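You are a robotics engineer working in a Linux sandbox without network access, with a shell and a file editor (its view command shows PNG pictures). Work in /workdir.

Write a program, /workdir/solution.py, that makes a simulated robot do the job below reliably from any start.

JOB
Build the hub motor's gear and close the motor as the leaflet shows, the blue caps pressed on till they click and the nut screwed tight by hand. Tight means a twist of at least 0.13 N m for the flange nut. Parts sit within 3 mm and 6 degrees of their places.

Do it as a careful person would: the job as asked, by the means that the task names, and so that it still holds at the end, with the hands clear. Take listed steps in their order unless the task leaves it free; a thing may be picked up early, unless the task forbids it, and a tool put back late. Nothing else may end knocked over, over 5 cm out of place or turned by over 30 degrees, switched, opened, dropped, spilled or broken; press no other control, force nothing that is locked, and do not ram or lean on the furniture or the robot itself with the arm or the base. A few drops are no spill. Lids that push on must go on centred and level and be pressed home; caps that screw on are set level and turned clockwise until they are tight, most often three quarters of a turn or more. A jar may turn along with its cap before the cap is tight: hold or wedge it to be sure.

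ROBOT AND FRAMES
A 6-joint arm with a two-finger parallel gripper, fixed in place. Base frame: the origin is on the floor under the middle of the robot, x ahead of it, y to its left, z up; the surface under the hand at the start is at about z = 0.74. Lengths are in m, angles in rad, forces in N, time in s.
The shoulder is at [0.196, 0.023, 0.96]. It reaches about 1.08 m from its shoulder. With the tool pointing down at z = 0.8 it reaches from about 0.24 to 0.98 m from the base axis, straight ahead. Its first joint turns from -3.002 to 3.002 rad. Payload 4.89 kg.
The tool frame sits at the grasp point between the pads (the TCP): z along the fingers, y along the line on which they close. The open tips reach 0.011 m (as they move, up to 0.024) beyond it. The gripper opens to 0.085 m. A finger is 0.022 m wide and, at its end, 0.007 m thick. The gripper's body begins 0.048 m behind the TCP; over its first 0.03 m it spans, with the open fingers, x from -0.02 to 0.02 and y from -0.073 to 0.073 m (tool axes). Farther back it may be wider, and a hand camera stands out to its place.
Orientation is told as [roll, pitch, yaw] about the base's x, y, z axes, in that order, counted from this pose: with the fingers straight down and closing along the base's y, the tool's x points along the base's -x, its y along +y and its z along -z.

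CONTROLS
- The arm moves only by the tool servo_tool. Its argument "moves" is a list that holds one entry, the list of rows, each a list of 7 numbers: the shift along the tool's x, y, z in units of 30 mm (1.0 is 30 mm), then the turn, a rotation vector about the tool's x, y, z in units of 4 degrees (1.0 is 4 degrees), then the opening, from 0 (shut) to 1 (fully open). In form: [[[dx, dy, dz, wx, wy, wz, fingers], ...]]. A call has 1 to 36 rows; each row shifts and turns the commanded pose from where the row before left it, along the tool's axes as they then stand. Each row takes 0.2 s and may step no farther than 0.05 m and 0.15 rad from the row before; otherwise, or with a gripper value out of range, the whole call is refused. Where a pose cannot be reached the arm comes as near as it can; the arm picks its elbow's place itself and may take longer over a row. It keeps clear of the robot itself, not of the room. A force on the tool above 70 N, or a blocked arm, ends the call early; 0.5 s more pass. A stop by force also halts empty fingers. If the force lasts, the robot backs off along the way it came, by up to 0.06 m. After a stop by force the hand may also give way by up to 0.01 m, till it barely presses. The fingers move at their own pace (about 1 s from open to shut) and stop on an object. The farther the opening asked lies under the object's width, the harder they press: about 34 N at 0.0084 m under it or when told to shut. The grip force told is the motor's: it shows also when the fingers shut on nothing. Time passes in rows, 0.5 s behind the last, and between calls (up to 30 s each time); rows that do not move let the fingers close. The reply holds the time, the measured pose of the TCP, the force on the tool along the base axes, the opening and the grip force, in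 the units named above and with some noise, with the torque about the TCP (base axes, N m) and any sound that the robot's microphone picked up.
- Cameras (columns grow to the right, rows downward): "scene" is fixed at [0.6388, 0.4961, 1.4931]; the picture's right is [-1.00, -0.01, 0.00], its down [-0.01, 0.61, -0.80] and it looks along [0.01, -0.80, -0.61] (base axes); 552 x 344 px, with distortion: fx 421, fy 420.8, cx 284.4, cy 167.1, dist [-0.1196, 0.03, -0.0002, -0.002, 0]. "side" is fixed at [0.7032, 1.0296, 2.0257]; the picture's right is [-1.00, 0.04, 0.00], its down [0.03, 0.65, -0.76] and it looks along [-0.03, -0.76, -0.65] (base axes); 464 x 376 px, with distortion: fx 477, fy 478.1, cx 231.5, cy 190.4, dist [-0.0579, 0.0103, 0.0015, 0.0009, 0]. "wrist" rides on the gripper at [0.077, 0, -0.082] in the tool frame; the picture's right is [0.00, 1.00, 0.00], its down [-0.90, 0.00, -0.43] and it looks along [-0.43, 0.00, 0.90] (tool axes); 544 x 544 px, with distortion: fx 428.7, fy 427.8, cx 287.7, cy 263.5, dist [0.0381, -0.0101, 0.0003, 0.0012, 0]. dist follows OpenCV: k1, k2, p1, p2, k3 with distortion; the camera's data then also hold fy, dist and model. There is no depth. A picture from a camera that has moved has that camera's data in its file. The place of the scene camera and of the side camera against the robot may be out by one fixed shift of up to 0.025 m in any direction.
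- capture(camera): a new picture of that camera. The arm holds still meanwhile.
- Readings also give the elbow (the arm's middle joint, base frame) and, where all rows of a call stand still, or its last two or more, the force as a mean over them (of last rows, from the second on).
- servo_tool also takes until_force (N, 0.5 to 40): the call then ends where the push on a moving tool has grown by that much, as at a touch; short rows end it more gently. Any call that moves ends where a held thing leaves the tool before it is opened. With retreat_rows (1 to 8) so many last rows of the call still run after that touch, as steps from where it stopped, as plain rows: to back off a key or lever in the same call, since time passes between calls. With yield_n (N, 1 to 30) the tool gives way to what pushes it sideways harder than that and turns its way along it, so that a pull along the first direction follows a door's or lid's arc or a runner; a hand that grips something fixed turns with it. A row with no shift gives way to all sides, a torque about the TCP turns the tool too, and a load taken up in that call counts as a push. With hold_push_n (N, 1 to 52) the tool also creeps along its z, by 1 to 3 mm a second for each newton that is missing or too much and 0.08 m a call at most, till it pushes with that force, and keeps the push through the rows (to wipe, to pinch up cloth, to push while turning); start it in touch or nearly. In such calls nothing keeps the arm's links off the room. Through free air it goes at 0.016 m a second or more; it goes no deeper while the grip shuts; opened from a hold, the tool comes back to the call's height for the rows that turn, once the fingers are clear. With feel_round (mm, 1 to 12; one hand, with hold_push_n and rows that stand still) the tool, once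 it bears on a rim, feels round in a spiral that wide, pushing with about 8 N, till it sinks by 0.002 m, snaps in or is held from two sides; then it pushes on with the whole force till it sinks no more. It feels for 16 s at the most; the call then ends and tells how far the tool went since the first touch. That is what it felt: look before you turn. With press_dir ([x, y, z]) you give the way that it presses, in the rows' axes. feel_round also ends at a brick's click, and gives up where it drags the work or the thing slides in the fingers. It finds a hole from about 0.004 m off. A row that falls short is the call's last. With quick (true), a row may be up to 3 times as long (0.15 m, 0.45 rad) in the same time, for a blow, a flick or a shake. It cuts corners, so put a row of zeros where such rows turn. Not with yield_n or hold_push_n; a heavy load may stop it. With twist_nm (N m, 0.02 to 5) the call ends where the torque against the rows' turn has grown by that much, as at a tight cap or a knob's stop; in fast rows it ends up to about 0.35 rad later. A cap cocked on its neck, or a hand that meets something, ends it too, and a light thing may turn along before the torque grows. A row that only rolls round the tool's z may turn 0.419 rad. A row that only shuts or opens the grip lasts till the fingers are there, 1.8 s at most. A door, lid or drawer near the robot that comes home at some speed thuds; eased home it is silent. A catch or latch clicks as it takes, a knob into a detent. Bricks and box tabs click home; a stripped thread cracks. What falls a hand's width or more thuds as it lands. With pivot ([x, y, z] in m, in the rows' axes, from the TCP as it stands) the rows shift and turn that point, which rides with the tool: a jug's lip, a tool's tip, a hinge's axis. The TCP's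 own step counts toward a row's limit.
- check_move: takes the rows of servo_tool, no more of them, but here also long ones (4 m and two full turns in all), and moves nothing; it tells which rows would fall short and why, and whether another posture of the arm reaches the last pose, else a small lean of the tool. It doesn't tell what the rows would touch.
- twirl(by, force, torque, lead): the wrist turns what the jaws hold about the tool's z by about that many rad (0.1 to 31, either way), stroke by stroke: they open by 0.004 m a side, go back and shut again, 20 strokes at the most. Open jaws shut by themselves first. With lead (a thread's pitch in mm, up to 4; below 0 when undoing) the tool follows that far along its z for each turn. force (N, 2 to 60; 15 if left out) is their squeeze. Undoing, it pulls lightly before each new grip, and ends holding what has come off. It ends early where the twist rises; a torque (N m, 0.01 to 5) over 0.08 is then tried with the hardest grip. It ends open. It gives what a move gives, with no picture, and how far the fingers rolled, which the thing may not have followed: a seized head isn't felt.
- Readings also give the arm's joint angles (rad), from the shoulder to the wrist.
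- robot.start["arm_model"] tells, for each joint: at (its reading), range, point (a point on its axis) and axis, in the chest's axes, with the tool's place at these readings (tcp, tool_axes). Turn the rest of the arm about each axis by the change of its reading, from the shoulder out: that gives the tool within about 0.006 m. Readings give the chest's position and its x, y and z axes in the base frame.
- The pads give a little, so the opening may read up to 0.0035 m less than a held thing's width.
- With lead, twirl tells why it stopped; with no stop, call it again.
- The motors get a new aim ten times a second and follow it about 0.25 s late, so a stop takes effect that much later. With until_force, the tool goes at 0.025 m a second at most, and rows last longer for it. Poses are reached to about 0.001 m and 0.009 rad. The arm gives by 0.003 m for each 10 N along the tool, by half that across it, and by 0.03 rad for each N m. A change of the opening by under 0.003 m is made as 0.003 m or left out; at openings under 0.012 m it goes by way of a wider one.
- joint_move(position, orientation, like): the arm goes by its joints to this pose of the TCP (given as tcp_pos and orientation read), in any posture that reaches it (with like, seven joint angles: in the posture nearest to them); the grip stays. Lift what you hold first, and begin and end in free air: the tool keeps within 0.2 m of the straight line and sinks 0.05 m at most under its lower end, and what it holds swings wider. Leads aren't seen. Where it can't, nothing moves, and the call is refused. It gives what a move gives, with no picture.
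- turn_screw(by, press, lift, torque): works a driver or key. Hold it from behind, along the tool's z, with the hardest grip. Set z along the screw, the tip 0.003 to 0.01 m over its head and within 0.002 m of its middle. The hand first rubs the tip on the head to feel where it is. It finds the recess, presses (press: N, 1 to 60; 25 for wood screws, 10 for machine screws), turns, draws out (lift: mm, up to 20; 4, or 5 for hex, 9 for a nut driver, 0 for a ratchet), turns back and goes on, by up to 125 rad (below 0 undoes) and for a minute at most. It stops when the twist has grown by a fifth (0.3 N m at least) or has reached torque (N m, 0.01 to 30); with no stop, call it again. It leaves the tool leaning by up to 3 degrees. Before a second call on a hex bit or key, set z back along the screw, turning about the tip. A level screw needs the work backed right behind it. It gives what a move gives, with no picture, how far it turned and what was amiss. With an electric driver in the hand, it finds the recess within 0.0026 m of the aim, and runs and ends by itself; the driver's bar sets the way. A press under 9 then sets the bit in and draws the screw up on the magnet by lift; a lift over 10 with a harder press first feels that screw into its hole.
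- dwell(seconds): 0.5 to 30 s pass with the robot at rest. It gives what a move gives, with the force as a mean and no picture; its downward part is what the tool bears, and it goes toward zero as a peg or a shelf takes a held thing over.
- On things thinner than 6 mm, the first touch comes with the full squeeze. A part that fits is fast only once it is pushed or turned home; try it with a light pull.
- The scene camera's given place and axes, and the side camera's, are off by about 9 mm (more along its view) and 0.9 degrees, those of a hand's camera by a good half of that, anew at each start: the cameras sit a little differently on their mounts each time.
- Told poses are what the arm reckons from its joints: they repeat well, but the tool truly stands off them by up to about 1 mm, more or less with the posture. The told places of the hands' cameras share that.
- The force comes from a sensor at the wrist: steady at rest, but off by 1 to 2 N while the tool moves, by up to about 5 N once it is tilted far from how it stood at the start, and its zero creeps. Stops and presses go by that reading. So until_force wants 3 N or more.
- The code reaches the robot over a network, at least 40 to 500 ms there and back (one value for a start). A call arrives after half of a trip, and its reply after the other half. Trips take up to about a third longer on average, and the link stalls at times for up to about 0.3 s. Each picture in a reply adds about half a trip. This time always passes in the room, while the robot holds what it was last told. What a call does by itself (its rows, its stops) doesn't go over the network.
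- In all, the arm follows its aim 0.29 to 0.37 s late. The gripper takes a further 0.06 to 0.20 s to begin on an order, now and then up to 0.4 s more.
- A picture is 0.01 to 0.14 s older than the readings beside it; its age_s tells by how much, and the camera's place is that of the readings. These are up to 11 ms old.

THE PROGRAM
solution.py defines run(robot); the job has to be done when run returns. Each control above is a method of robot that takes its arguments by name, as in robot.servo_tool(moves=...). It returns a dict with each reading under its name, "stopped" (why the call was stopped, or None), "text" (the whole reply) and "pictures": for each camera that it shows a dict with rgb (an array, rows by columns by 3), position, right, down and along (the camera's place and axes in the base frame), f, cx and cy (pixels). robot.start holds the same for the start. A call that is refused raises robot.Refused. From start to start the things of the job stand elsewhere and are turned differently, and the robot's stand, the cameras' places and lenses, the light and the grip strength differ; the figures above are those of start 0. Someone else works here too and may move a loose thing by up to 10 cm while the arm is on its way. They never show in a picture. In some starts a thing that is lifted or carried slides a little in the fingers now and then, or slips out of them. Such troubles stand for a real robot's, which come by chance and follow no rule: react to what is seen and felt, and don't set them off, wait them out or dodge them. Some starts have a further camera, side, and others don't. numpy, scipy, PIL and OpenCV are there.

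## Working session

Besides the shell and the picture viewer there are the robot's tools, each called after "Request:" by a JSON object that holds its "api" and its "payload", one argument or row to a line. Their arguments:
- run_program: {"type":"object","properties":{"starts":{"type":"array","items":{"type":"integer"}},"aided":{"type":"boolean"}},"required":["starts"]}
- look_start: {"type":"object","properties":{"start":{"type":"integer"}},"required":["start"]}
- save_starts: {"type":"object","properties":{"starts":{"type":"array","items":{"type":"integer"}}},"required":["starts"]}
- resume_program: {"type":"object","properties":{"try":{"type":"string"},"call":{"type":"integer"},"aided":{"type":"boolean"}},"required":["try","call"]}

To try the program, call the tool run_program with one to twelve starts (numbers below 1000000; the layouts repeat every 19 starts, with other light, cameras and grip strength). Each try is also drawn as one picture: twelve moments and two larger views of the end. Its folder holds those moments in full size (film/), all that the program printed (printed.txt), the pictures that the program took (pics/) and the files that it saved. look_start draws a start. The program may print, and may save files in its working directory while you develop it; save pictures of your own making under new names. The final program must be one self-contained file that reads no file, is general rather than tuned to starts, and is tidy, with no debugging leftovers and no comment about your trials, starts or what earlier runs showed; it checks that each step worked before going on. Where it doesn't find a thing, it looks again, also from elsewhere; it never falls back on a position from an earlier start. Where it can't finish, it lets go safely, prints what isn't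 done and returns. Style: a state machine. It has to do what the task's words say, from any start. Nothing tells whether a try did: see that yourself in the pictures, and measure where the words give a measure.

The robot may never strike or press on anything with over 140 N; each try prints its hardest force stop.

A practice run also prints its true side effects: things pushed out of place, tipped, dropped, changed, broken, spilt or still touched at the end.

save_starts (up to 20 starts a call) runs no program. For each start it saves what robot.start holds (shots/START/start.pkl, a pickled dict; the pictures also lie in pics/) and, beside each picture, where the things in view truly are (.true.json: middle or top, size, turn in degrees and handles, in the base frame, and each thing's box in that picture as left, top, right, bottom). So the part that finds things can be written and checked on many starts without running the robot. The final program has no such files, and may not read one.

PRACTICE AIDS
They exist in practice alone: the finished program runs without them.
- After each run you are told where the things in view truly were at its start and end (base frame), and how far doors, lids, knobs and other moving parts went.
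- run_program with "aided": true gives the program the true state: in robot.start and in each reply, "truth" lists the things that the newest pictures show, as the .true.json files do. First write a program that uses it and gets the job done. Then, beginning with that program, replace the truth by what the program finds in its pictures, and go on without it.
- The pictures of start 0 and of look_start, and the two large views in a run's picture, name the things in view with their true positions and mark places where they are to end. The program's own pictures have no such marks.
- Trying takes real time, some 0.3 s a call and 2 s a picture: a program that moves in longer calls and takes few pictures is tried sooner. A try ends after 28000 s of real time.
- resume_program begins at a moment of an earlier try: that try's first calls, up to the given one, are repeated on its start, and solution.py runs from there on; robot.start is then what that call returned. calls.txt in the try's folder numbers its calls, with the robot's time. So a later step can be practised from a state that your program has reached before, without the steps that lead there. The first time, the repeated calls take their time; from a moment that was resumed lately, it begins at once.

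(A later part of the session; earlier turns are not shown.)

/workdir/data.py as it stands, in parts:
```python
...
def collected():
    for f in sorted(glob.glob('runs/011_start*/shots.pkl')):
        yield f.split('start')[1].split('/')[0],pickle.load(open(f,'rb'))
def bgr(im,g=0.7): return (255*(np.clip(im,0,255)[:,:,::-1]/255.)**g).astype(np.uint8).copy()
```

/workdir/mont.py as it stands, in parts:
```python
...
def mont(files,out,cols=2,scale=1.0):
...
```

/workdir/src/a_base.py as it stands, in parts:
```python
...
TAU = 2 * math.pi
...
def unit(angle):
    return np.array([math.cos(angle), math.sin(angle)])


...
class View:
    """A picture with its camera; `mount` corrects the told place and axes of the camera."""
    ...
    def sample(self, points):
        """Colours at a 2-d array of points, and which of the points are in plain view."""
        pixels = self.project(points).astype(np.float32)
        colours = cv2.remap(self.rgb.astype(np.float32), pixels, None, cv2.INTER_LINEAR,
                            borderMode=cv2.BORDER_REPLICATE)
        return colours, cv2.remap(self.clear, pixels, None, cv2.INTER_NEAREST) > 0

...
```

View /workdir/v/a.png

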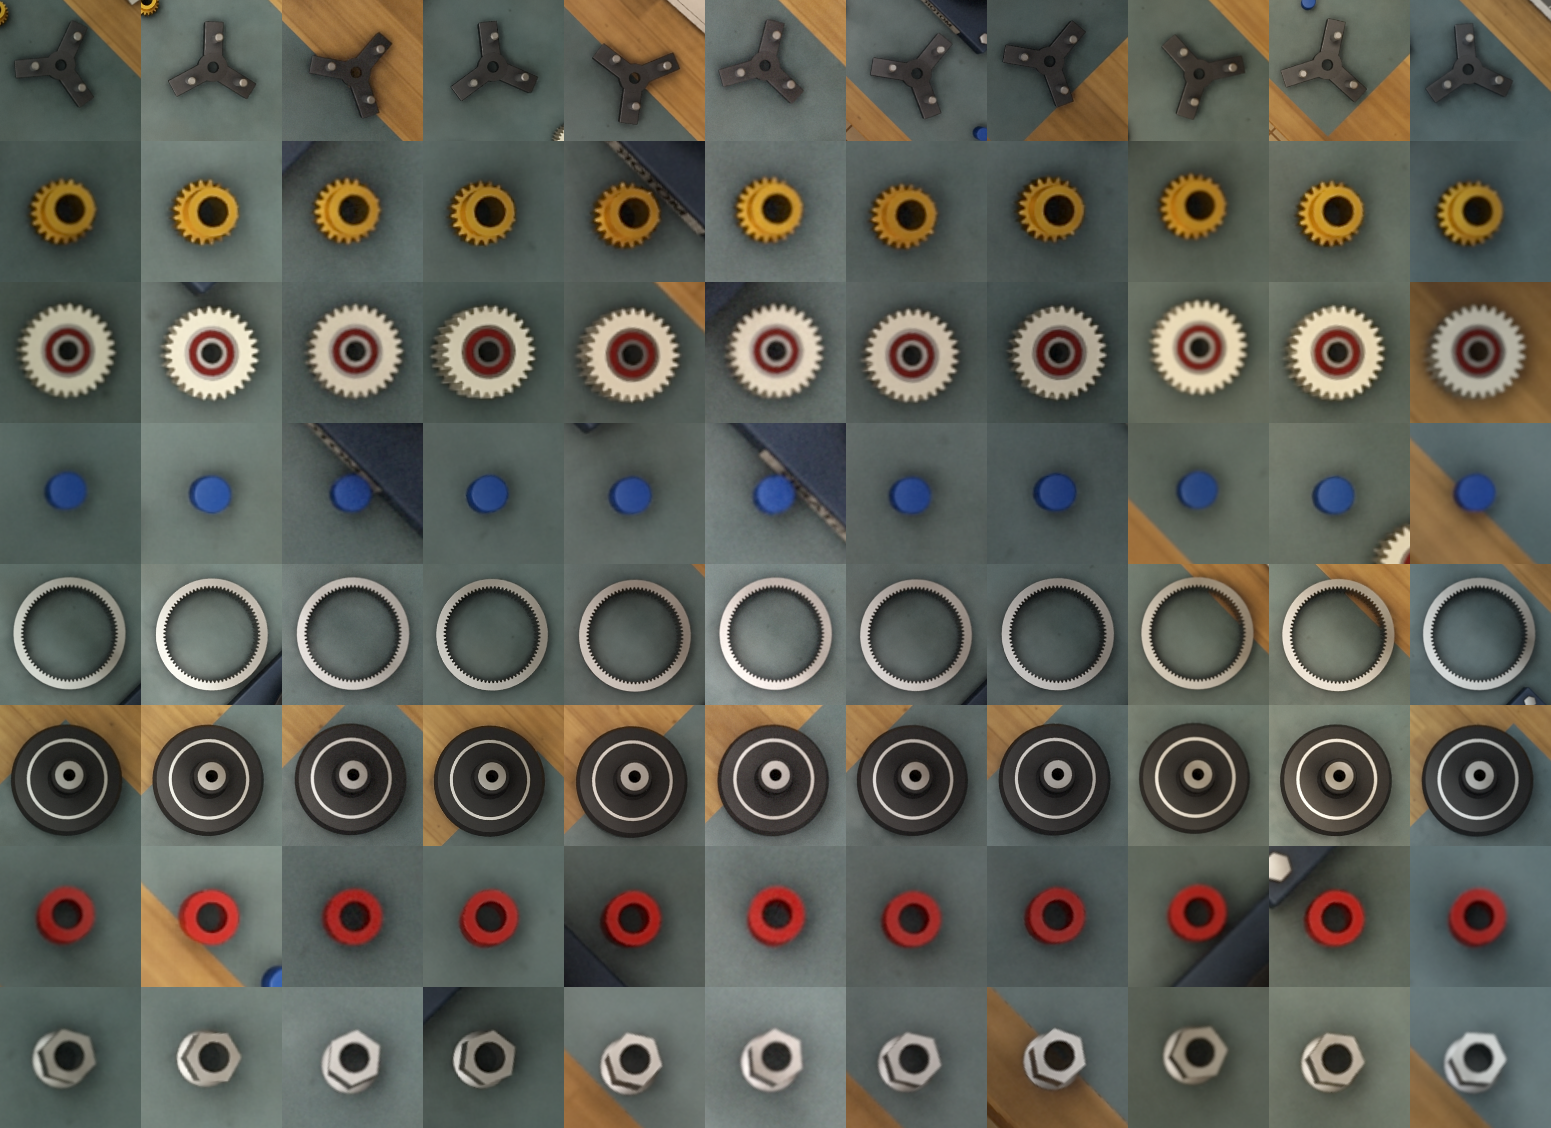

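View /workdir/runs/011_start26/pics/000_scene.png

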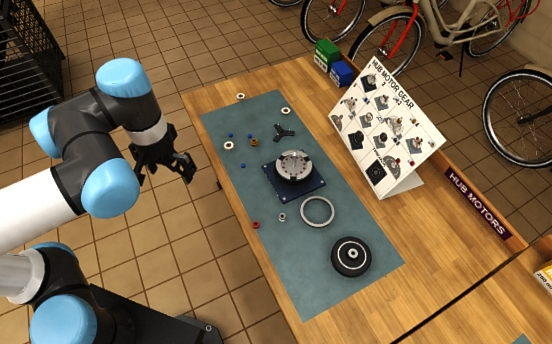

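```bash
cd /workdir; ls; cat src/a_base.py
```

```text
data.py
dev_collect.py
lib0.py
lib1.py
m1.py
m2.py
m3.py
m4.py
m5.py
mont.py
pics
runs
shots
show.py
sol_collect.py
solution.py
src
start0
t1.py
t2.py
v
x1.npy
x2.npy
"""Builds the hub motor's planetary gear and closes the motor.

The order is the leaflet's: carrier, sun, three planets, three caps, ring, cover,
spacer, nut. The hand camera is calibrated on the motor's twelve winding dots.
Lengths are in metres, angles in radians, heights count from the bench top.
"""
import math
from dataclasses import dataclass, field

import cv2
import numpy as np
from scipy import ndimage, optimize
from scipy.spatial.transform import Rotation

TAU = 2 * math.pi

# The robot.
NOMINAL_BENCH = 0.74
FULL_OPENING = 0.085
FINGERS_DOWN = np.diag([-1.0, 1.0, -1.0])
FIRST_AXIS = np.array([0.06, 0.0])
SHOULDER_HEIGHT = 0.96
ARM_LENGTH = 0.80
WRIST_TO_TCP = 0.242
CAMERA_IN_TOOL = np.array([0.077, 0.0, -0.082])
CAMERA_LEAN = math.radians(25.5)

# The motor on its stand.
PLATE_HALF = 0.085
PLATE_TOP = 0.016
BOLT_RADIUS = 0.1054
HOUSING_RADIUS = 0.077
FLOOR = 0.0658
DOT_CIRCLE = 0.036
DOT_RADIUS = 0.0037
RIM_TOP = 0.0748
RIM_RADIUS = 0.052
AXLE_TOP = 0.149
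PIN_CIRCLE = 0.030
PIN_TOP = 0.0948


def unit(angle):
    return np.array([math.cos(angle), math.sin(angle)])


def wrap(angle, period=TAU):
    return (angle + period / 2) % period - period / 2


def bearing(vector):
    return math.atan2(vector[1], vector[0])


def at_height(xy, z):
    return np.array([xy[0], xy[1], z], float)


def attitude(yaw, pitch=0.0, roll=0.0):
    """The tool's axes in the base frame; a negative pitch points the fingers ahead."""
    return Rotation.from_euler("xyz", [roll, pitch, yaw]).as_matrix() @ FINGERS_DOWN


def tip_length(opening):
    """How far the fingertips reach beyond the TCP."""
    return float(np.interp(opening, [0, 0.012, 0.021, 0.038, 0.059, 0.085],
                           [0.0242, 0.0246, 0.0244, 0.023, 0.0193, 0.011]))


def reachable(position, yaw, pitch=0.0):
    axes = attitude(yaw, pitch)
    wrist = position - WRIST_TO_TCP * axes[:, 2]
    out = math.sqrt(max(np.sum((wrist[:2] - FIRST_AXIS) ** 2) - 0.133 ** 2, 0.0)) - 0.1
    turn = wrap(yaw - bearing(position[:2] - FIRST_AXIS))
    return out > 0.1 and math.hypot(out, wrist[2] - SHOULDER_HEIGHT) < ARM_LENGTH and abs(turn) < 2.3


# ---------------------------------------------------------------- pictures

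class View:
    """A picture with its camera; `mount` corrects the told place and axes of the camera."""

    def __init__(self, picture, mount=(0.0,) * 6):
        self.picture = picture
        self.rgb = picture["rgb"]
        told = np.array([picture[key] for key in ("right", "down", "along")], float)
        self.origin = np.array(picture["position"], float) + np.array(mount[:3]) @ told
        self.axes = Rotation.from_rotvec(mount[3:]).as_matrix() @ told
        self.focal = np.array([picture["f"], picture.get("fy", picture["f"])], float)
        self.middle = np.array([picture["cx"], picture["cy"]], float)
        self.lens = np.array(picture.get("dist", np.zeros(5)), float)
        self.clear = np.ones(self.rgb.shape[:2], np.uint8)

    def project(self, points):
        local = (np.asarray(points, float) - self.origin) @ self.axes.T
        depth = np.maximum(local[..., 2], 1e-3)
        x, y = np.clip(local[..., 0] / depth, -1.3, 1.3), np.clip(local[..., 1] / depth, -1.3, 1.3)
        k1, k2, p1, p2, k3 = self.lens
        r2 = x * x + y * y
        gain = 1 + r2 * (k1 + r2 * (k2 + r2 * k3))
        bent = np.stack([x * gain + 2 * p1 * x * y + p2 * (r2 + 2 * x * x),
                         y * gain + 2 * p2 * x * y + p1 * (r2 + 2 * y * y)], -1)
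        return bent * self.focal + self.middle

    def rays(self, pixels):
        flat = (np.asarray(pixels, float).reshape(-1, 1, 2) - self.middle) / self.focal
        flat = cv2.undistortPoints(flat, np.eye(3), self.lens).reshape(-1, 2)
        return np.c_[flat, np.ones(len(flat))] @ self.axes

    def on_plane(self, pixels, z):
        rays = self.rays(pixels)
        return (self.origin + rays * ((z - self.origin[2]) / rays[:, 2:]))[:, :2]

    def sample(self, points):
        """Colours at a 2-d array of points, and which of the points are in plain view."""
        pixels = self.project(points).astype(np.float32)
        colours = cv2.remap(self.rgb.astype(np.float32), pixels, None, cv2.INTER_LINEAR,
                            borderMode=cv2.BORDER_REPLICATE)
        return colours, cv2.remap(self.clear, pixels, None, cv2.INTER_NEAREST) > 0

    def plan(self, centre, z, half, cell):
        """The level plane at height z, seen from above: colours, seen cells and their places."""
        steps = np.arange(-round(half / cell), round(half / cell) + 1) * cell
        x, y = np.meshgrid(centre[0] + steps, centre[1] + steps)
        points = np.dstack([x, y, np.full_like(x, z)])
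        return (*self.sample(points), points[..., :2])

    def around(self, centre, z, radii, count=180):
        """Colours on level circles, one row for each radius, and the angles of the columns."""
        angles = np.arange(count) * TAU / count
        a, r = np.meshgrid(angles, radii)
        points = np.dstack([centre[0] + r * np.cos(a), centre[1] + r * np.sin(a), np.full_like(a, z)])
        return (*self.sample(points), angles)


def chroma(colours):
    """Colours without their brightness; the darkest ones fade to neutral."""
    return (colours + 6) / (colours.sum(-1, keepdims=True) + 18)


def redness(colours):
    c = chroma(colours)
    return c[..., 0] - c[..., 2]


def correlate(image, kernel):
    return cv2.filter2D(image.astype(np.float32), -1, kernel.astype(np.float32),
                        borderType=cv2.BORDER_CONSTANT)


def polar_cells(half, cell):
    steps = np.arange(-round(half / cell), round(half / cell) + 1) * cell
    x, y = np.meshgrid(steps, steps)
    return np.hypot(x, y), np.arctan2(y, x)


def harmonic(values, angles, order):
    """Phase of the peaks, and strength, of a pattern that repeats `order` times in a turn."""
    wave = np.mean((values - values.mean()) * np.exp(1j * order * angles))
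    return np.angle(wave) / order, abs(wave)


def find_mat(view, bench):
    """Middle of the nearest blue-grey work mat, and the direction across it away from the robot."""
    colours, seen, places = view.plan((0.6, 0.0), bench, 1.0, 0.005)
    c = chroma(cv2.GaussianBlur(colours, (0, 0), 1.0))
    cool = c[..., 1] - c[..., 0]
    near = seen & (np.linalg.norm(places, axis=-1) < 1.2) & (places[..., 0] > 0.05)
    if not near.any():
        return None
    usual, coolest = np.percentile(cool[near], [40, 96])
    mask = near & (cool > usual + max(0.75 * (coolest - usual), 0.08)) & (abs(c[..., 1] - c[..., 2]) < 0.09)
    mask = cv2.morphologyEx(mask.astype(np.uint8), cv2.MORPH_OPEN, np.ones((5, 5), np.uint8))
    mask = cv2.morphologyEx(mask, cv2.MORPH_CLOSE, np.ones((13, 13), np.uint8))
    labels, count = ndimage.label(mask)
    if not count:
        return None
    cells = places[labels == 1 + np.argmax(np.bincount(labels.ravel())[1:])]
    if len(cells) * 0.005 ** 2 < 0.05:
        return None
    middle, (a, b), degrees = cv2.minAreaRect(cells.astype(np.float32))
    across = math.radians(degrees) + (math.pi / 2 if a > b else 0.0)
    return np.array(middle), bearing(middle) + wrap(across - bearing(middle), math.pi)


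def find_dot_circle(view, near, bench, half):
    """Middle and turn of the circle of twelve orange dots on the motor's floor."""
    cell = 0.001
    colours, seen, places = view.plan(near, bench + FLOOR, half, cell)
    radius, angle = polar_cells(0.045, cell)
    band = np.exp(-0.5 * ((radius - DOT_CIRCLE) / 0.0025) ** 2)
    band /= band.sum()
    red = redness(colours) * seen
    wave = correlate(red, band * np.cos(12 * angle)) + 1j * correlate(red, band * np.sin(12 * angle))
    best = np.unravel_index(np.argmax(abs(wave)), wave.shape)
    return (places[best], np.angle(wave[best]) / 12) if abs(wave[best]) > 0.03 else None


def dot_places(centre, z, turn):
    angles = turn + np.arange(12) * TAU / 12
    return np.c_[centre[0] + DOT_CIRCLE * np.cos(angles), centre[1] + DOT_CIRCLE * np.sin(angles),
                 np.full(12, z)]


def measure_dots(view, centre, z, turn):
    """Numbers and pixels of the dots that show whole."""
    numbers, pixels = [], []
    cell = 0.00025
    for number, place in enumerate(dot_places(centre, z, turn)):
        colours, seen, places = view.plan(place, z, 0.0075, cell)
        red = cv2.GaussianBlur(redness(colours), (0, 0), 1.5)
        low, high = np.percentile(red, [30, 93])
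        labels, count = ndimage.label(red > (low + high) / 2)
        if not seen.all() or high - low < 0.1 or not count:
            continue
        cells = places[labels == 1 + np.argmax(np.bincount(labels.ravel())[1:])]
        spread = 2 * np.sqrt(np.linalg.eigvalsh(np.cov(cells.T))) / DOT_RADIUS
        if 0.8 < spread[0] and spread[1] < 1.25 and spread[0] > 0.88 * spread[1]:
            numbers.append(number)
            pixels.append(view.project(at_height(cells.mean(0), z)))
    return np.array(numbers, int), np.array(pixels).reshape(-1, 2)


def calibrate(pictures, centre, bench, turn):
    """Fits the motor's place and the camera's mount; gives (x, y, z, turn), mount and misfit."""
    sightings = []
    for picture in pictures:
        view = View(picture)
        circle = find_dot_circle(view, centre, bench, 0.08)
        if circle:
            numbers, pixels = measure_dots(view, circle[0], bench + FLOOR,
                                           turn + wrap(circle[1] - turn, TAU / 12))
            if len(numbers) >= 5:
                sightings.append((picture, numbers, pixels))
    if len(sightings) < 6:
        return None

    def misfit(x):
        dots = dot_places(x[:2], x[2], x[3])
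        errors = [(View(picture, x[4:]).project(dots[numbers]) - pixels).ravel()
                  for picture, numbers, pixels in sightings]
        return np.concatenate(errors + [x[4:7] / 0.02, x[7:] / 0.03])

    fit = optimize.least_squares(misfit, np.r_[centre, bench + FLOOR, turn, np.zeros(6)],
                                 loss="soft_l1", f_scale=0.4, x_scale=0.01)
    return fit.x[:4], fit.x[4:], float(np.sqrt(np.mean(fit.fun ** 2)))


def find_notches(view, centre, bench):
    """Direction of one of the rim's three notches, and of one side of the stand's plate."""
    colours, _, angles = view.around(centre, bench + RIM_TOP, np.linspace(0.048, 0.056, 5), 720)
    light = colours.sum(-1).mean(0)
    dark = light < (np.percentile(light, 8) + np.percentile(light, 35)) / 2
    notch, _ = harmonic(dark.astype(float), angles, 3)
    colours, _, angles = view.around(centre, bench + PLATE_TOP, [BOLT_RADIUS], 720)
    light = colours.sum(-1)[0]
    sides = notch + np.arange(3) * TAU / 3
    bolts = [np.median(np.interp(side + TAU / 8 + np.arange(4) * TAU / 4, angles, light, period=TAU))
             for side in sides]
    return notch, sides[int(np.argmax(bolts))]
```

```bash
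cd /workdir; cat src/c_arm.py; cat dev_collect.py; cat data.py; cat mont.py; cat show.py; cat t1.py
```

```text
# ---------------------------------------------------------------- the arm

class Arm:
    """Straight moves in the base frame, on top of servo_tool."""

    def __init__(self, robot):
        self.robot = robot
        self.reading = robot.start
        self.asked_opening = min(robot.start["gripper_width"], FULL_OPENING)

    @property
    def position(self):
        return np.array(self.reading["tcp_pos"], float)

    @property
    def axes(self):
        roll, pitch, yaw = self.reading["orientation"]
        return attitude(yaw, pitch, roll)

    @property
    def yaw(self):
        """The tool's yaw, unwrapped as the wrist joint has it."""
        joints = self.reading["joint angles"]
        rough = joints[0] - joints[6]
        return rough + wrap(self.reading["orientation"][2] - rough)

    @property
    def pitch(self):
        return self.reading["orientation"][1]

    @property
    def opening(self):
        return self.reading["gripper_width"]

    def row(self, shift=(0, 0, 0), turn=(0, 0, 0)):
        return [float(v) for v in (*np.divide(shift, 0.03), *np.divide(turn, math.radians(4)),
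                                   self.asked_opening / FULL_OPENING)]

    def send(self, rows, **options):
        """Runs the rows; true if nothing stopped them."""
        for first in range(0, len(rows), 36):
            self.reading = self.robot.servo_tool(moves=[rows[first:first + 36]], **options)
            if self.reading["stopped"]:
                return False
        return True

    def rest(self, count=2, **options):
        return self.send([self.row()] * count, **options)

    def set_opening(self, opening):
        self.asked_opening = float(np.clip(opening, 0.0, FULL_OPENING))
        return self.rest(3)

    def move(self, position, yaw=None, pitch=None, step=0.035, **options):
        """A straight line that starts and ends gently."""
        start, shift = self.position, np.asarray(position, float) - self.position
        first = np.array([self.yaw, self.pitch, self.reading["orientation"][0]])
        last = np.array([self.yaw if yaw is None else yaw, self.pitch if pitch is None else pitch, 0.0])
        count = max(np.linalg.norm(shift) / step, np.linalg.norm(last - first) / 0.125)
        pace = np.ones(max(1, math.ceil(count)))
        if len(pace) > 2:
            pace = np.r_[0.4, pace, 0.4]
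        rows, axes = [], self.axes
        for share, done in zip(pace / pace.sum(), np.cumsum(pace) / pace.sum()):
            following = attitude(*(first + (last - first) * done))
            rows.append(self.row(axes.T @ shift * share, Rotation.from_matrix(axes.T @ following).as_rotvec()))
            axes = following
        return self.send(rows + [self.row()] * 2, **options)
import pickle
def look_pose(point, height, yaw=None):
    if yaw is None: yaw=bearing(point[:2]-FIRST_AXIS)
    for pitch in np.arange(0,-0.7,-0.05):
        axes=attitude(yaw,pitch)
        cam=at_height(point[:2]-unit(yaw)*height*math.tan(math.radians(15)-pitch),point[2]+height)
        p=cam-axes@CAMERA_IN_TOOL
        if reachable(p,yaw,pitch): break
    return p,yaw,pitch
def run(robot):
    arm=Arm(robot); shots=[]; bench=0.74
    def cap(tag):
        r=robot.capture(camera='wrist'); shots.append((tag,r,arm.reading)); return r['pictures']['wrist']
    mid,across=find_mat(View(robot.start['pictures']['scene']),bench)
    arm.set_opening(0.085)
    arm.move(*look_pose(at_height(mid,bench),0.42,across))
    c,turn=find_dot_circle(View(cap('motor')),mid,bench,0.3)
    pics=[]
    for dy,pitch,d in [(0,0.44,0.28),(0,-0.4,0.28),(0.9,0,0.23),(1.75,0.0,0.27),(1.75,0.4,0.27),(0,0,0.22),(-0.9,0,0.27),(-1.75,0,0.23),(-1.75,0.4,0.27)]:
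        yaw=across+dy; axes=attitude(yaw,pitch)
        al=axes@np.array([-math.sin(CAMERA_LEAN),0,math.cos(CAMERA_LEAN)])
        p=at_height(c,bench+FLOOR)-al*d-axes@CAMERA_IN_TOOL
        arm.move(p,yaw,pitch); pics.append(cap('cal'))
    m,mount,err=calibrate(pics,c,bench,turn)
    print('mat',mid.round(3),round(math.degrees(across)),'motor',m.round(4),'mount',mount.round(4),round(err,2),np.degrees(find_notches(View(pics[0],mount),m[:2],m[2]-FLOOR)).round(1))
    arm.move(at_height(arm.position,1.08),across,0)
    for a,b in [(-.13,-.12),(-.38,-.12),(-.38,.12),(-.13,.12),(.13,.12),(.38,.12),(.38,-.12),(.13,-.12)]:
        pt=at_height(mid+a*unit(across+TAU/4)+b*unit(across),bench)
        arm.move(*look_pose(pt,0.42)); cap('survey')
    things={}
    for s in shots:
        for t in s[1]['truth']:
            if t['name']!='hub motor leaflet': things[(t['name'],tuple(np.round(t['centre'],2)))]=t
    arm.move(at_height(m[:2]-0.15*unit(across),1.08),across,0)
    for t in sorted(things.values(),key=lambda t:t['centre'][1]):
        arm.move(*look_pose(np.array(t['centre']),0.26)); cap('look '+t['name'])
    pickle.dump(dict(shots=shots,motor=m,mount=mount,mid=mid,across=across),open('shots.pkl','wb'))
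import pickle,glob,json,numpy as np,cv2
def load_pic(path):
    p=json.load(open(path[:-4]+'.json')); p['rgb']=cv2.imread(path)[:,:,::-1].copy(); return p
def collected():
    for f in sorted(glob.glob('runs/011_start*/shots.pkl')):
        yield f.split('start')[1].split('/')[0],pickle.load(open(f,'rb'))
def bgr(im,g=0.7): return (255*(np.clip(im,0,255)[:,:,::-1]/255.)**g).astype(np.uint8).copy()
import sys,cv2,numpy as np
def mont(files,out,cols=2,scale=1.0):
    ims=[cv2.imread(f) if isinstance(f,str) else f for f in files]
    ims=[cv2.resize(i,None,fx=scale,fy=scale,interpolation=cv2.INTER_CUBIC if scale>1 else cv2.INTER_AREA) for i in ims]
    h=max(i.shape[0] for i in ims); w=max(i.shape[1] for i in ims)
    rows=(len(ims)+cols-1)//cols
    o=np.zeros((rows*h,cols*w,3),np.uint8)
    for k,i in enumerate(ims):
        if i.ndim==2: i=cv2.cvtColor(i,cv2.COLOR_GRAY2BGR)
        o[k//cols*h:k//cols*h+i.shape[0],k%cols*w:k%cols*w+i.shape[1]]=i
    cv2.imwrite(out,o)
if __name__=='__main__':
    mont(sys.argv[4:],sys.argv[1],int(sys.argv[2]),float(sys.argv[3]))
import sys,pickle,numpy as np,cv2
from mont import mont
run=sys.argv[1]; pats=sys.argv[2].split(','); cols=int(sys.argv[3]); sc=float(sys.argv[4])
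sh=pickle.load(open(f'runs/{run}/shots.pkl','rb')); ims=[]
for s in sh:
    if any(p in s[0] for p in pats):
        im=(255*(s[1]['pictures']['wrist']['rgb'][:,:,::-1]/255.)**0.7).astype(np.uint8).copy()
        cv2.putText(im,s[0],(5,22),0,0.7,(0,255,255),2); ims.append(im)
mont(ims,'v/a.png',cols,sc)
from solution import *
import json
for s in range(19):
    d=pickle.load(open(f'shots/{s}/start.pkl','rb')); out=[]
    for c in ('scene','side'):
        r=find_mat(View(d['pictures'][c]),0.74); out.append(None if r is None else (r[0].round(3).tolist(),round(math.degrees(r[1]))))
    print(s,out)
sh=pickle.load(open('runs/005_start0/shots.pkl','rb'))
pics=[s[1]['pictures']['wrist'] for s in sh[:10]]
c,turn=find_dot_circle(View(pics[0]),(0.65,-0.3),0.74,0.3); print(c,turn)
m,mount,err=calibrate(pics,c,0.74,turn); print(m,mount,err,np.degrees(find_notches(View(pics[1],mount),m[:2],0.74)))
```

```bash
cd /workdir; ls runs; ls shots/0 shots/0/pics; cat shots/0/pics/*scene*.true.json | head -c 3000; python3 - <<'E'
from data import *
for s,d in collected():
    print(s,len(d['shots']),d['mid'].round(3),d['motor'].round(3))
    if s=='20':
        for t in d['shots'][12][1]['truth']: print(t)
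E
```

```text
002_start12
003_start0
004_start0
005_start0
006_start0
007_start0
008_start0
009_start0
010_start0
011_start20
011_start22
011_start24
011_start26
011_start28
011_start29
011_start31
011_start32
011_start33
011_start34
011_start35
011_start37
shots/0:
pics
start.pkl

shots/0/pics:
000_scene.json
000_scene.png
000_scene.true.json
000_side.json
000_side.png
000_side.true.json
000_wrist.json
000_wrist.png
000_wrist.true.json
{"time_s": 0.0, "things": [{"name": "planet carrier", "centre": [0.828, -0.262, 0.754], "size": [0.097, 0.084, 0.029], "yaw": -133.0, "tilt": 0, "foot_top_z": [0.74, 0.769], "box": [191, 215, 227, 245]}, {"name": "sun gear", "centre": [0.778, -0.194, 0.751], "size": [0.024, 0.024, 0.022], "yaw": -133.0, "tilt": 0, "foot_top_z": [0.74, 0.762], "box": [215, 239, 226, 253]}, {"name": "planet gear", "centre": [0.918, -0.157, 0.746], "size": [0.034, 0.034, 0.012], "yaw": -8.0, "tilt": 0, "foot_top_z": [0.74, 0.752], "box": [150, 250, 167, 265]}, {"name": "planet gear", "centre": [0.837, -0.106, 0.746], "size": [0.034, 0.034, 0.012], "yaw": 93.0, "tilt": 0, "foot_top_z": [0.74, 0.752], "box": [180, 268, 198, 284]}, {"name": "planet gear", "centre": [0.979, -0.183, 0.746], "size": [0.034, 0.034, 0.012], "yaw": -134.0, "tilt": 0, "foot_top_z": [0.74, 0.752], "box": [127, 241, 145, 256]}, {"name": "ring gear", "centre": [0.53, -0.396, 0.746], "size": [0.112, 0.112, 0.013], "yaw": -105.0, "tilt": 0, "foot_top_z": [0.74, 0.753], "box": [300, 179, 341, 209]}, {"name": "motor cover", "centre": [0.453, -0.585, 0.763], "size": [0.122, 0.122, 0.045], "yaw": 96.0, "tilt": 0, "foot_top_z": [0.74, 0.785], "box": [322, 138, 362, 167]}, {"name": "axle spacer", "centre": [0.536, -0.203, 0.746], "size": [0.022, 0.022, 0.012], "yaw": -176.0, "tilt": 0, "foot_top_z":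 [0.74, 0.752], "box": [317, 241, 327, 251]}, {"name": "pin cap", "centre": [0.74, -0.049, 0.745], "size": [0.015, 0.015, 0.01], "yaw": 153.0, "tilt": 0, "foot_top_z": [0.74, 0.751], "box": [226, 295, 234, 304]}, {"name": "pin cap", "centre": [0.625, -0.114, 0.745], "size": [0.015, 0.015, 0.01], "yaw": -104.0, "tilt": 0, "foot_top_z": [0.74, 0.751], "box": [281, 272, 288, 280]}, {"name": "pin cap", "centre": [0.756, -0.147, 0.745], "size": [0.015, 0.015, 0.01], "yaw": 61.0, "tilt": 0, "foot_top_z": [0.74, 0.751], "box": [224, 259, 231, 267]}, {"name": "flange nut", "centre": [0.583, -0.296, 0.747], "size": [0.024, 0.024, 0.014], "yaw": -107.0, "tilt": 0, "foot_top_z": [0.74, 0.754], "box": [297, 213, 307, 224]}]}20 30 [ 0.582 -0.282] [ 0.579 -0.298  0.806  0.004]
{'name': 'planet carrier', 'centre': [0.808, -0.214, 0.754], 'size': [0.097, 0.084, 0.029], 'yaw': -35.0, 'tilt': 0, 'foot_top_z': [0.74, 0.769]}
{'name': 'sun gear', 'centre': [0.732, -0.276, 0.751], 'size': [0.024, 0.024, 0.022], 'yaw': 104.0, 'tilt': 0, 'foot_top_z': [0.74, 0.762]}
{'name': 'planet gear', 'centre': [0.668, 0.061, 0.746], 'size': [0.034, 0.034, 0.012], 'yaw': 153.0, 'tilt': 0, 'foot_top_z': [0.74, 0.752]}
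{'name': 'planet gear', 'centre': [0.746, 0.066, 0.746], 'size': [0.034, 0.034, 0.012], 'yaw': -34.0, 'tilt': 0, 'foot_top_z': [0.74, 0.752]}
{'name': 'planet gear', 'centre': [0.809, -0.03, 0.746], 'size': [0.034, 0.034, 0.012], 'yaw': 118.0, 'tilt': 0, 'foot_top_z': [0.74, 0.752]}
{'name': 'ring gear', 'centre': [0.456, -0.419, 0.746], 'size': [0.112, 0.112, 0.013], 'yaw': -21.0, 'tilt': 0, 'foot_top_z': [0.74, 0.753]}
{'name': 'motor cover', 'centre': [0.381, -0.643, 0.763], 'size': [0.122, 0.122, 0.045], 'yaw': 6.0, 'tilt': 0, 'foot_top_z': [0.74, 0.785]}
{'name': 'axle spacer', 'centre': [0.369, -0.272, 0.746], 'size': [0.022, 0.022, 0.012], 'yaw': 20.0, 'tilt': 0, 'foot_top_z': [0.74, 0.752]}
{'name': 'pin cap', 'centre': [0.591, -0.112, 0.745], 'size': [0.015, 0.015, 0.01], 'yaw': -177.0, 'tilt': 0, 'foot_top_z': [0.74, 0.751]}
{'name': 'pin cap', 'centre': [0.571, -0.036, 0.745], 'size': [0.015, 0.015, 0.01], 'yaw': 160.0, 'tilt': 0, 'foot_top_z': [0.74, 0.751]}
{'name': 'pin cap', 'centre': [0.771, 0.021, 0.745], 'size': [0.015, 0.015, 0.01], 'yaw': -36.0, 'tilt': 0, 'foot_top_z': [0.74, 0.751]}
{'name': 'flange nut', 'centre': [0.486, -0.188, 0.747], 'size': [0.024, 0.024, 0.014], 'yaw': 46.0, 'tilt': 0, 'foot_top_z': [0.74, 0.754]}
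22 30 [ 0.666 -0.138] [ 0.687 -0.191  0.806  0.004]
24 30 [ 0.606 -0.149] [ 0.581 -0.227  0.806 -0.001]
28 30 [ 0.747 -0.253] [ 0.756 -0.262  0.805  0.003]
29 30 [ 0.638 -0.27 ] [ 0.651 -0.296  0.805  0.004]
31 30 [ 0.626 -0.295] [ 0.651 -0.298  0.806 -0.004]
32 30 [ 0.674 -0.226] [ 0.685 -0.261  0.805 -0.008]
33 30 [ 0.579 -0.168] [ 0.58  -0.156  0.806  0.002]
34 30 [ 0.539 -0.149] [ 0.545 -0.192  0.806  0.01 ]
35 30 [ 0.682 -0.315] [ 0.685 -0.332  0.806 -0.003]
37 30 [ 0.537 -0.286] [ 0.579 -0.297  0.806 -0.   ]
```

View /workdir/start0/pics/000_scene.png

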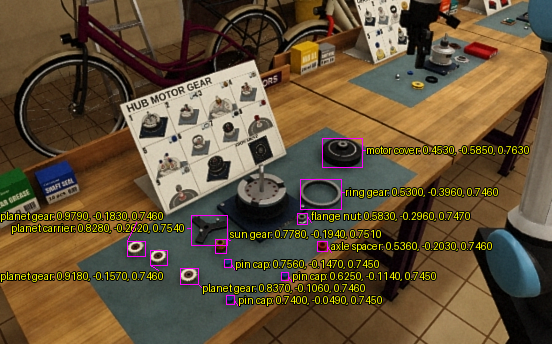

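```bash
cd /workdir; cat > lay.py <<'E'
import json,glob,numpy as np,cv2,math,pickle
from mont import mont
def layout(s):
    th={}
    for f in glob.glob(f'shots/{s}/pics/*.true.json'):
        for t in json.load(open(f))['things']:
            th[(t['name'],tuple(np.round(t['centre'],3)))]=t
    return list(th.values())
if __name__=='__main__':
    for s in range(19):
        L=layout(s)
        print(s,len(L),sorted(set(t['name'] for t in L)) if s==0 else '', [ (t['name'],t['centre'],t['size'],t['yaw']) for t in L if 'leaf' in t['name'] or 'hub' in t['name']])
E
python3 lay.py; cat shots/0/pics/000_side.true.json | head -c 600; python3 - <<'E'
import sys; sys.path.insert(0,'/workdir')
from data import *
for s,d in collected():
    names=set()
    for sh in d['shots']:
        for t in sh[1]['truth']:
            if 'leaf' in t['name']: names.add(str(t))
    print(s,d['motor'].round(3),names)
E
```

```text
0 12 ['axle spacer', 'flange nut', 'motor cover', 'pin cap', 'planet carrier', 'planet gear', 'ring gear', 'sun gear'] []
1 12  []
2 12  []
3 12  []
4 12  []
5 12  []
6 12  []
7 12  []
8 12  []
9 12  []
10 12  []
11 12  []
12 12  []
13 12  []
14 12  []
15 12  []
16 12  []
17 12  []
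18 12  []
{"time_s": 0.0, "things": [{"name": "planet carrier", "centre": [0.828, -0.262, 0.754], "size": [0.097, 0.084, 0.029], "yaw": -133.0, "tilt": 0, "foot_top_z": [0.74, 0.769], "box": [171, 219, 195, 238]}, {"name": "sun gear", "centre": [0.778, -0.194, 0.751], "size": [0.024, 0.024, 0.022], "yaw": -133.0, "tilt": 0, "foot_top_z": [0.74, 0.762], "box": [189, 234, 197, 242]}, {"name": "planet gear", "centre": [0.918, -0.157, 0.746], "size": [0.034, 0.034, 0.012], "yaw": -8.0, "tilt": 0, "foot_top_z": [0.74, 0.752], "box": [149, 242, 159, 252]}, {"name": "planet gear", "centre": [0.837, -0.106, 0.720 [ 0.579 -0.298  0.806  0.004] {"{'name': 'hub motor leaflet', 'centre': [0.829, -0.513, 0.873], 'size': [0.42, 0.193, 0.265], 'yaw': -128.0, 'tilt': 0, 'foot_top_z': [0.74, 1.005]}"}
22 [ 0.687 -0.191  0.806  0.004] {"{'name': 'hub motor leaflet', 'centre': [0.927, -0.394, 0.873], 'size': [0.42, 0.193, 0.265], 'yaw': -132.0, 'tilt': 0, 'foot_top_z': [0.74, 1.005]}"}
24 [ 0.581 -0.227  0.806 -0.001] {"{'name': 'hub motor leaflet', 'centre': [0.711, -0.497, 0.873], 'size': [0.42, 0.193, 0.265], 'yaw': -140.0, 'tilt': 0, 'foot_top_z': [0.74, 1.005]}"}
28 [ 0.756 -0.262  0.805  0.003] {"{'name': 'hub motor leaflet', 'centre': [0.944, -0.554, 0.873], 'size': [0.42, 0.193, 0.265], 'yaw': -142.0, 'tilt': 0, 'foot_top_z': [0.74, 1.005]}"}
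29 [ 0.651 -0.296  0.805  0.004] {"{'name': 'hub motor leaflet', 'centre': [0.937, -0.488, 0.873], 'size': [0.42, 0.193, 0.265], 'yaw': -139.0, 'tilt': 0, 'foot_top_z': [0.74, 1.005]}"}
31 [ 0.651 -0.298  0.806 -0.004] {"{'name': 'hub motor leaflet', 'centre': [0.832, -0.554, 0.873], 'size': [0.42, 0.193, 0.265], 'yaw': -139.0, 'tilt': 0, 'foot_top_z': [0.74, 1.005]}"}
32 [ 0.685 -0.261  0.805 -0.008] {"{'name': 'hub motor leaflet', 'centre': [0.97, -0.443, 0.873], 'size': [0.42, 0.193, 0.265], 'yaw': -119.0, 'tilt': 0, 'foot_top_z': [0.74, 1.005]}"}
33 [ 0.58  -0.156  0.806  0.002] {"{'name': 'hub motor leaflet', 'centre': [0.786, -0.402, 0.873], 'size': [0.42, 0.193, 0.265], 'yaw': -129.0, 'tilt': 0, 'foot_top_z': [0.74, 1.005]}"}
34 [ 0.545 -0.192  0.806  0.01 ] {"{'name': 'hub motor leaflet', 'centre': [0.678, -0.502, 0.873], 'size': [0.42, 0.193, 0.265], 'yaw': -130.0, 'tilt': 0, 'foot_top_z': [0.74, 1.005]}"}
35 [ 0.685 -0.332  0.806 -0.003] {"{'name': 'hub motor leaflet', 'centre': [0.916, -0.591, 0.873], 'size': [0.42, 0.193, 0.265], 'yaw': -127.0, 'tilt': 0, 'foot_top_z': [0.74, 1.005]}"}
37 [ 0.579 -0.297  0.806 -0.   ] {"{'name': 'hub motor leaflet', 'centre': [0.784, -0.528, 0.873], 'size': [0.42, 0.193, 0.265], 'yaw': -136.0, 'tilt': 0, 'foot_top_z': [0.74, 1.005]}"}
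```

```bash
cd /workdir; cat > t3.py <<'E'
exec(open('src/a_base.py').read())
from data import *
from mont import mont
from lay import layout
import pickle
ims=[]
R={'axle spacer':11,'flange nut':12,'motor cover':61,'pin cap':7.5,'planet carrier':50,'planet gear':18,'ring gear':56,'sun gear':13}
for s in range(19):
    d=pickle.load(open(f'shots/{s}/start.pkl','rb'))
    L=layout(s); P=np.array([t['centre'][:2] for t in L])
    v=View(d['pictures']['scene'])
    mid=P.mean(0)
    cell=0.002
    a,b=np.meshgrid(np.arange(-.55,.55,cell),np.arange(.36,-.3,-cell))
    u=unit(-TAU/8); w=unit(TAU/8)
    # right = -w, up = u
    pts=np.dstack([mid[0]+b*u[0]-a*w[0],mid[1]+b*u[1]-a*w[1],np.full_like(a,0.745)])
    im=bgr(v.sample(pts)[0])
    for t in L:
        q=np.array(t['centre'][:2])-mid
        cv2.circle(im,(int((-q@w+.55)/cell),int((.36-q@u)/cell)),int(R[t['name']]/2),(0,255,255),1)
    cv2.putText(im,str(s),(5,22),0,0.7,(0,255,255),2)
    ims.append(im)
mont(ims,'v/a.png',4,0.85)
E
python3 t3.py
```

```text
(no output)
```

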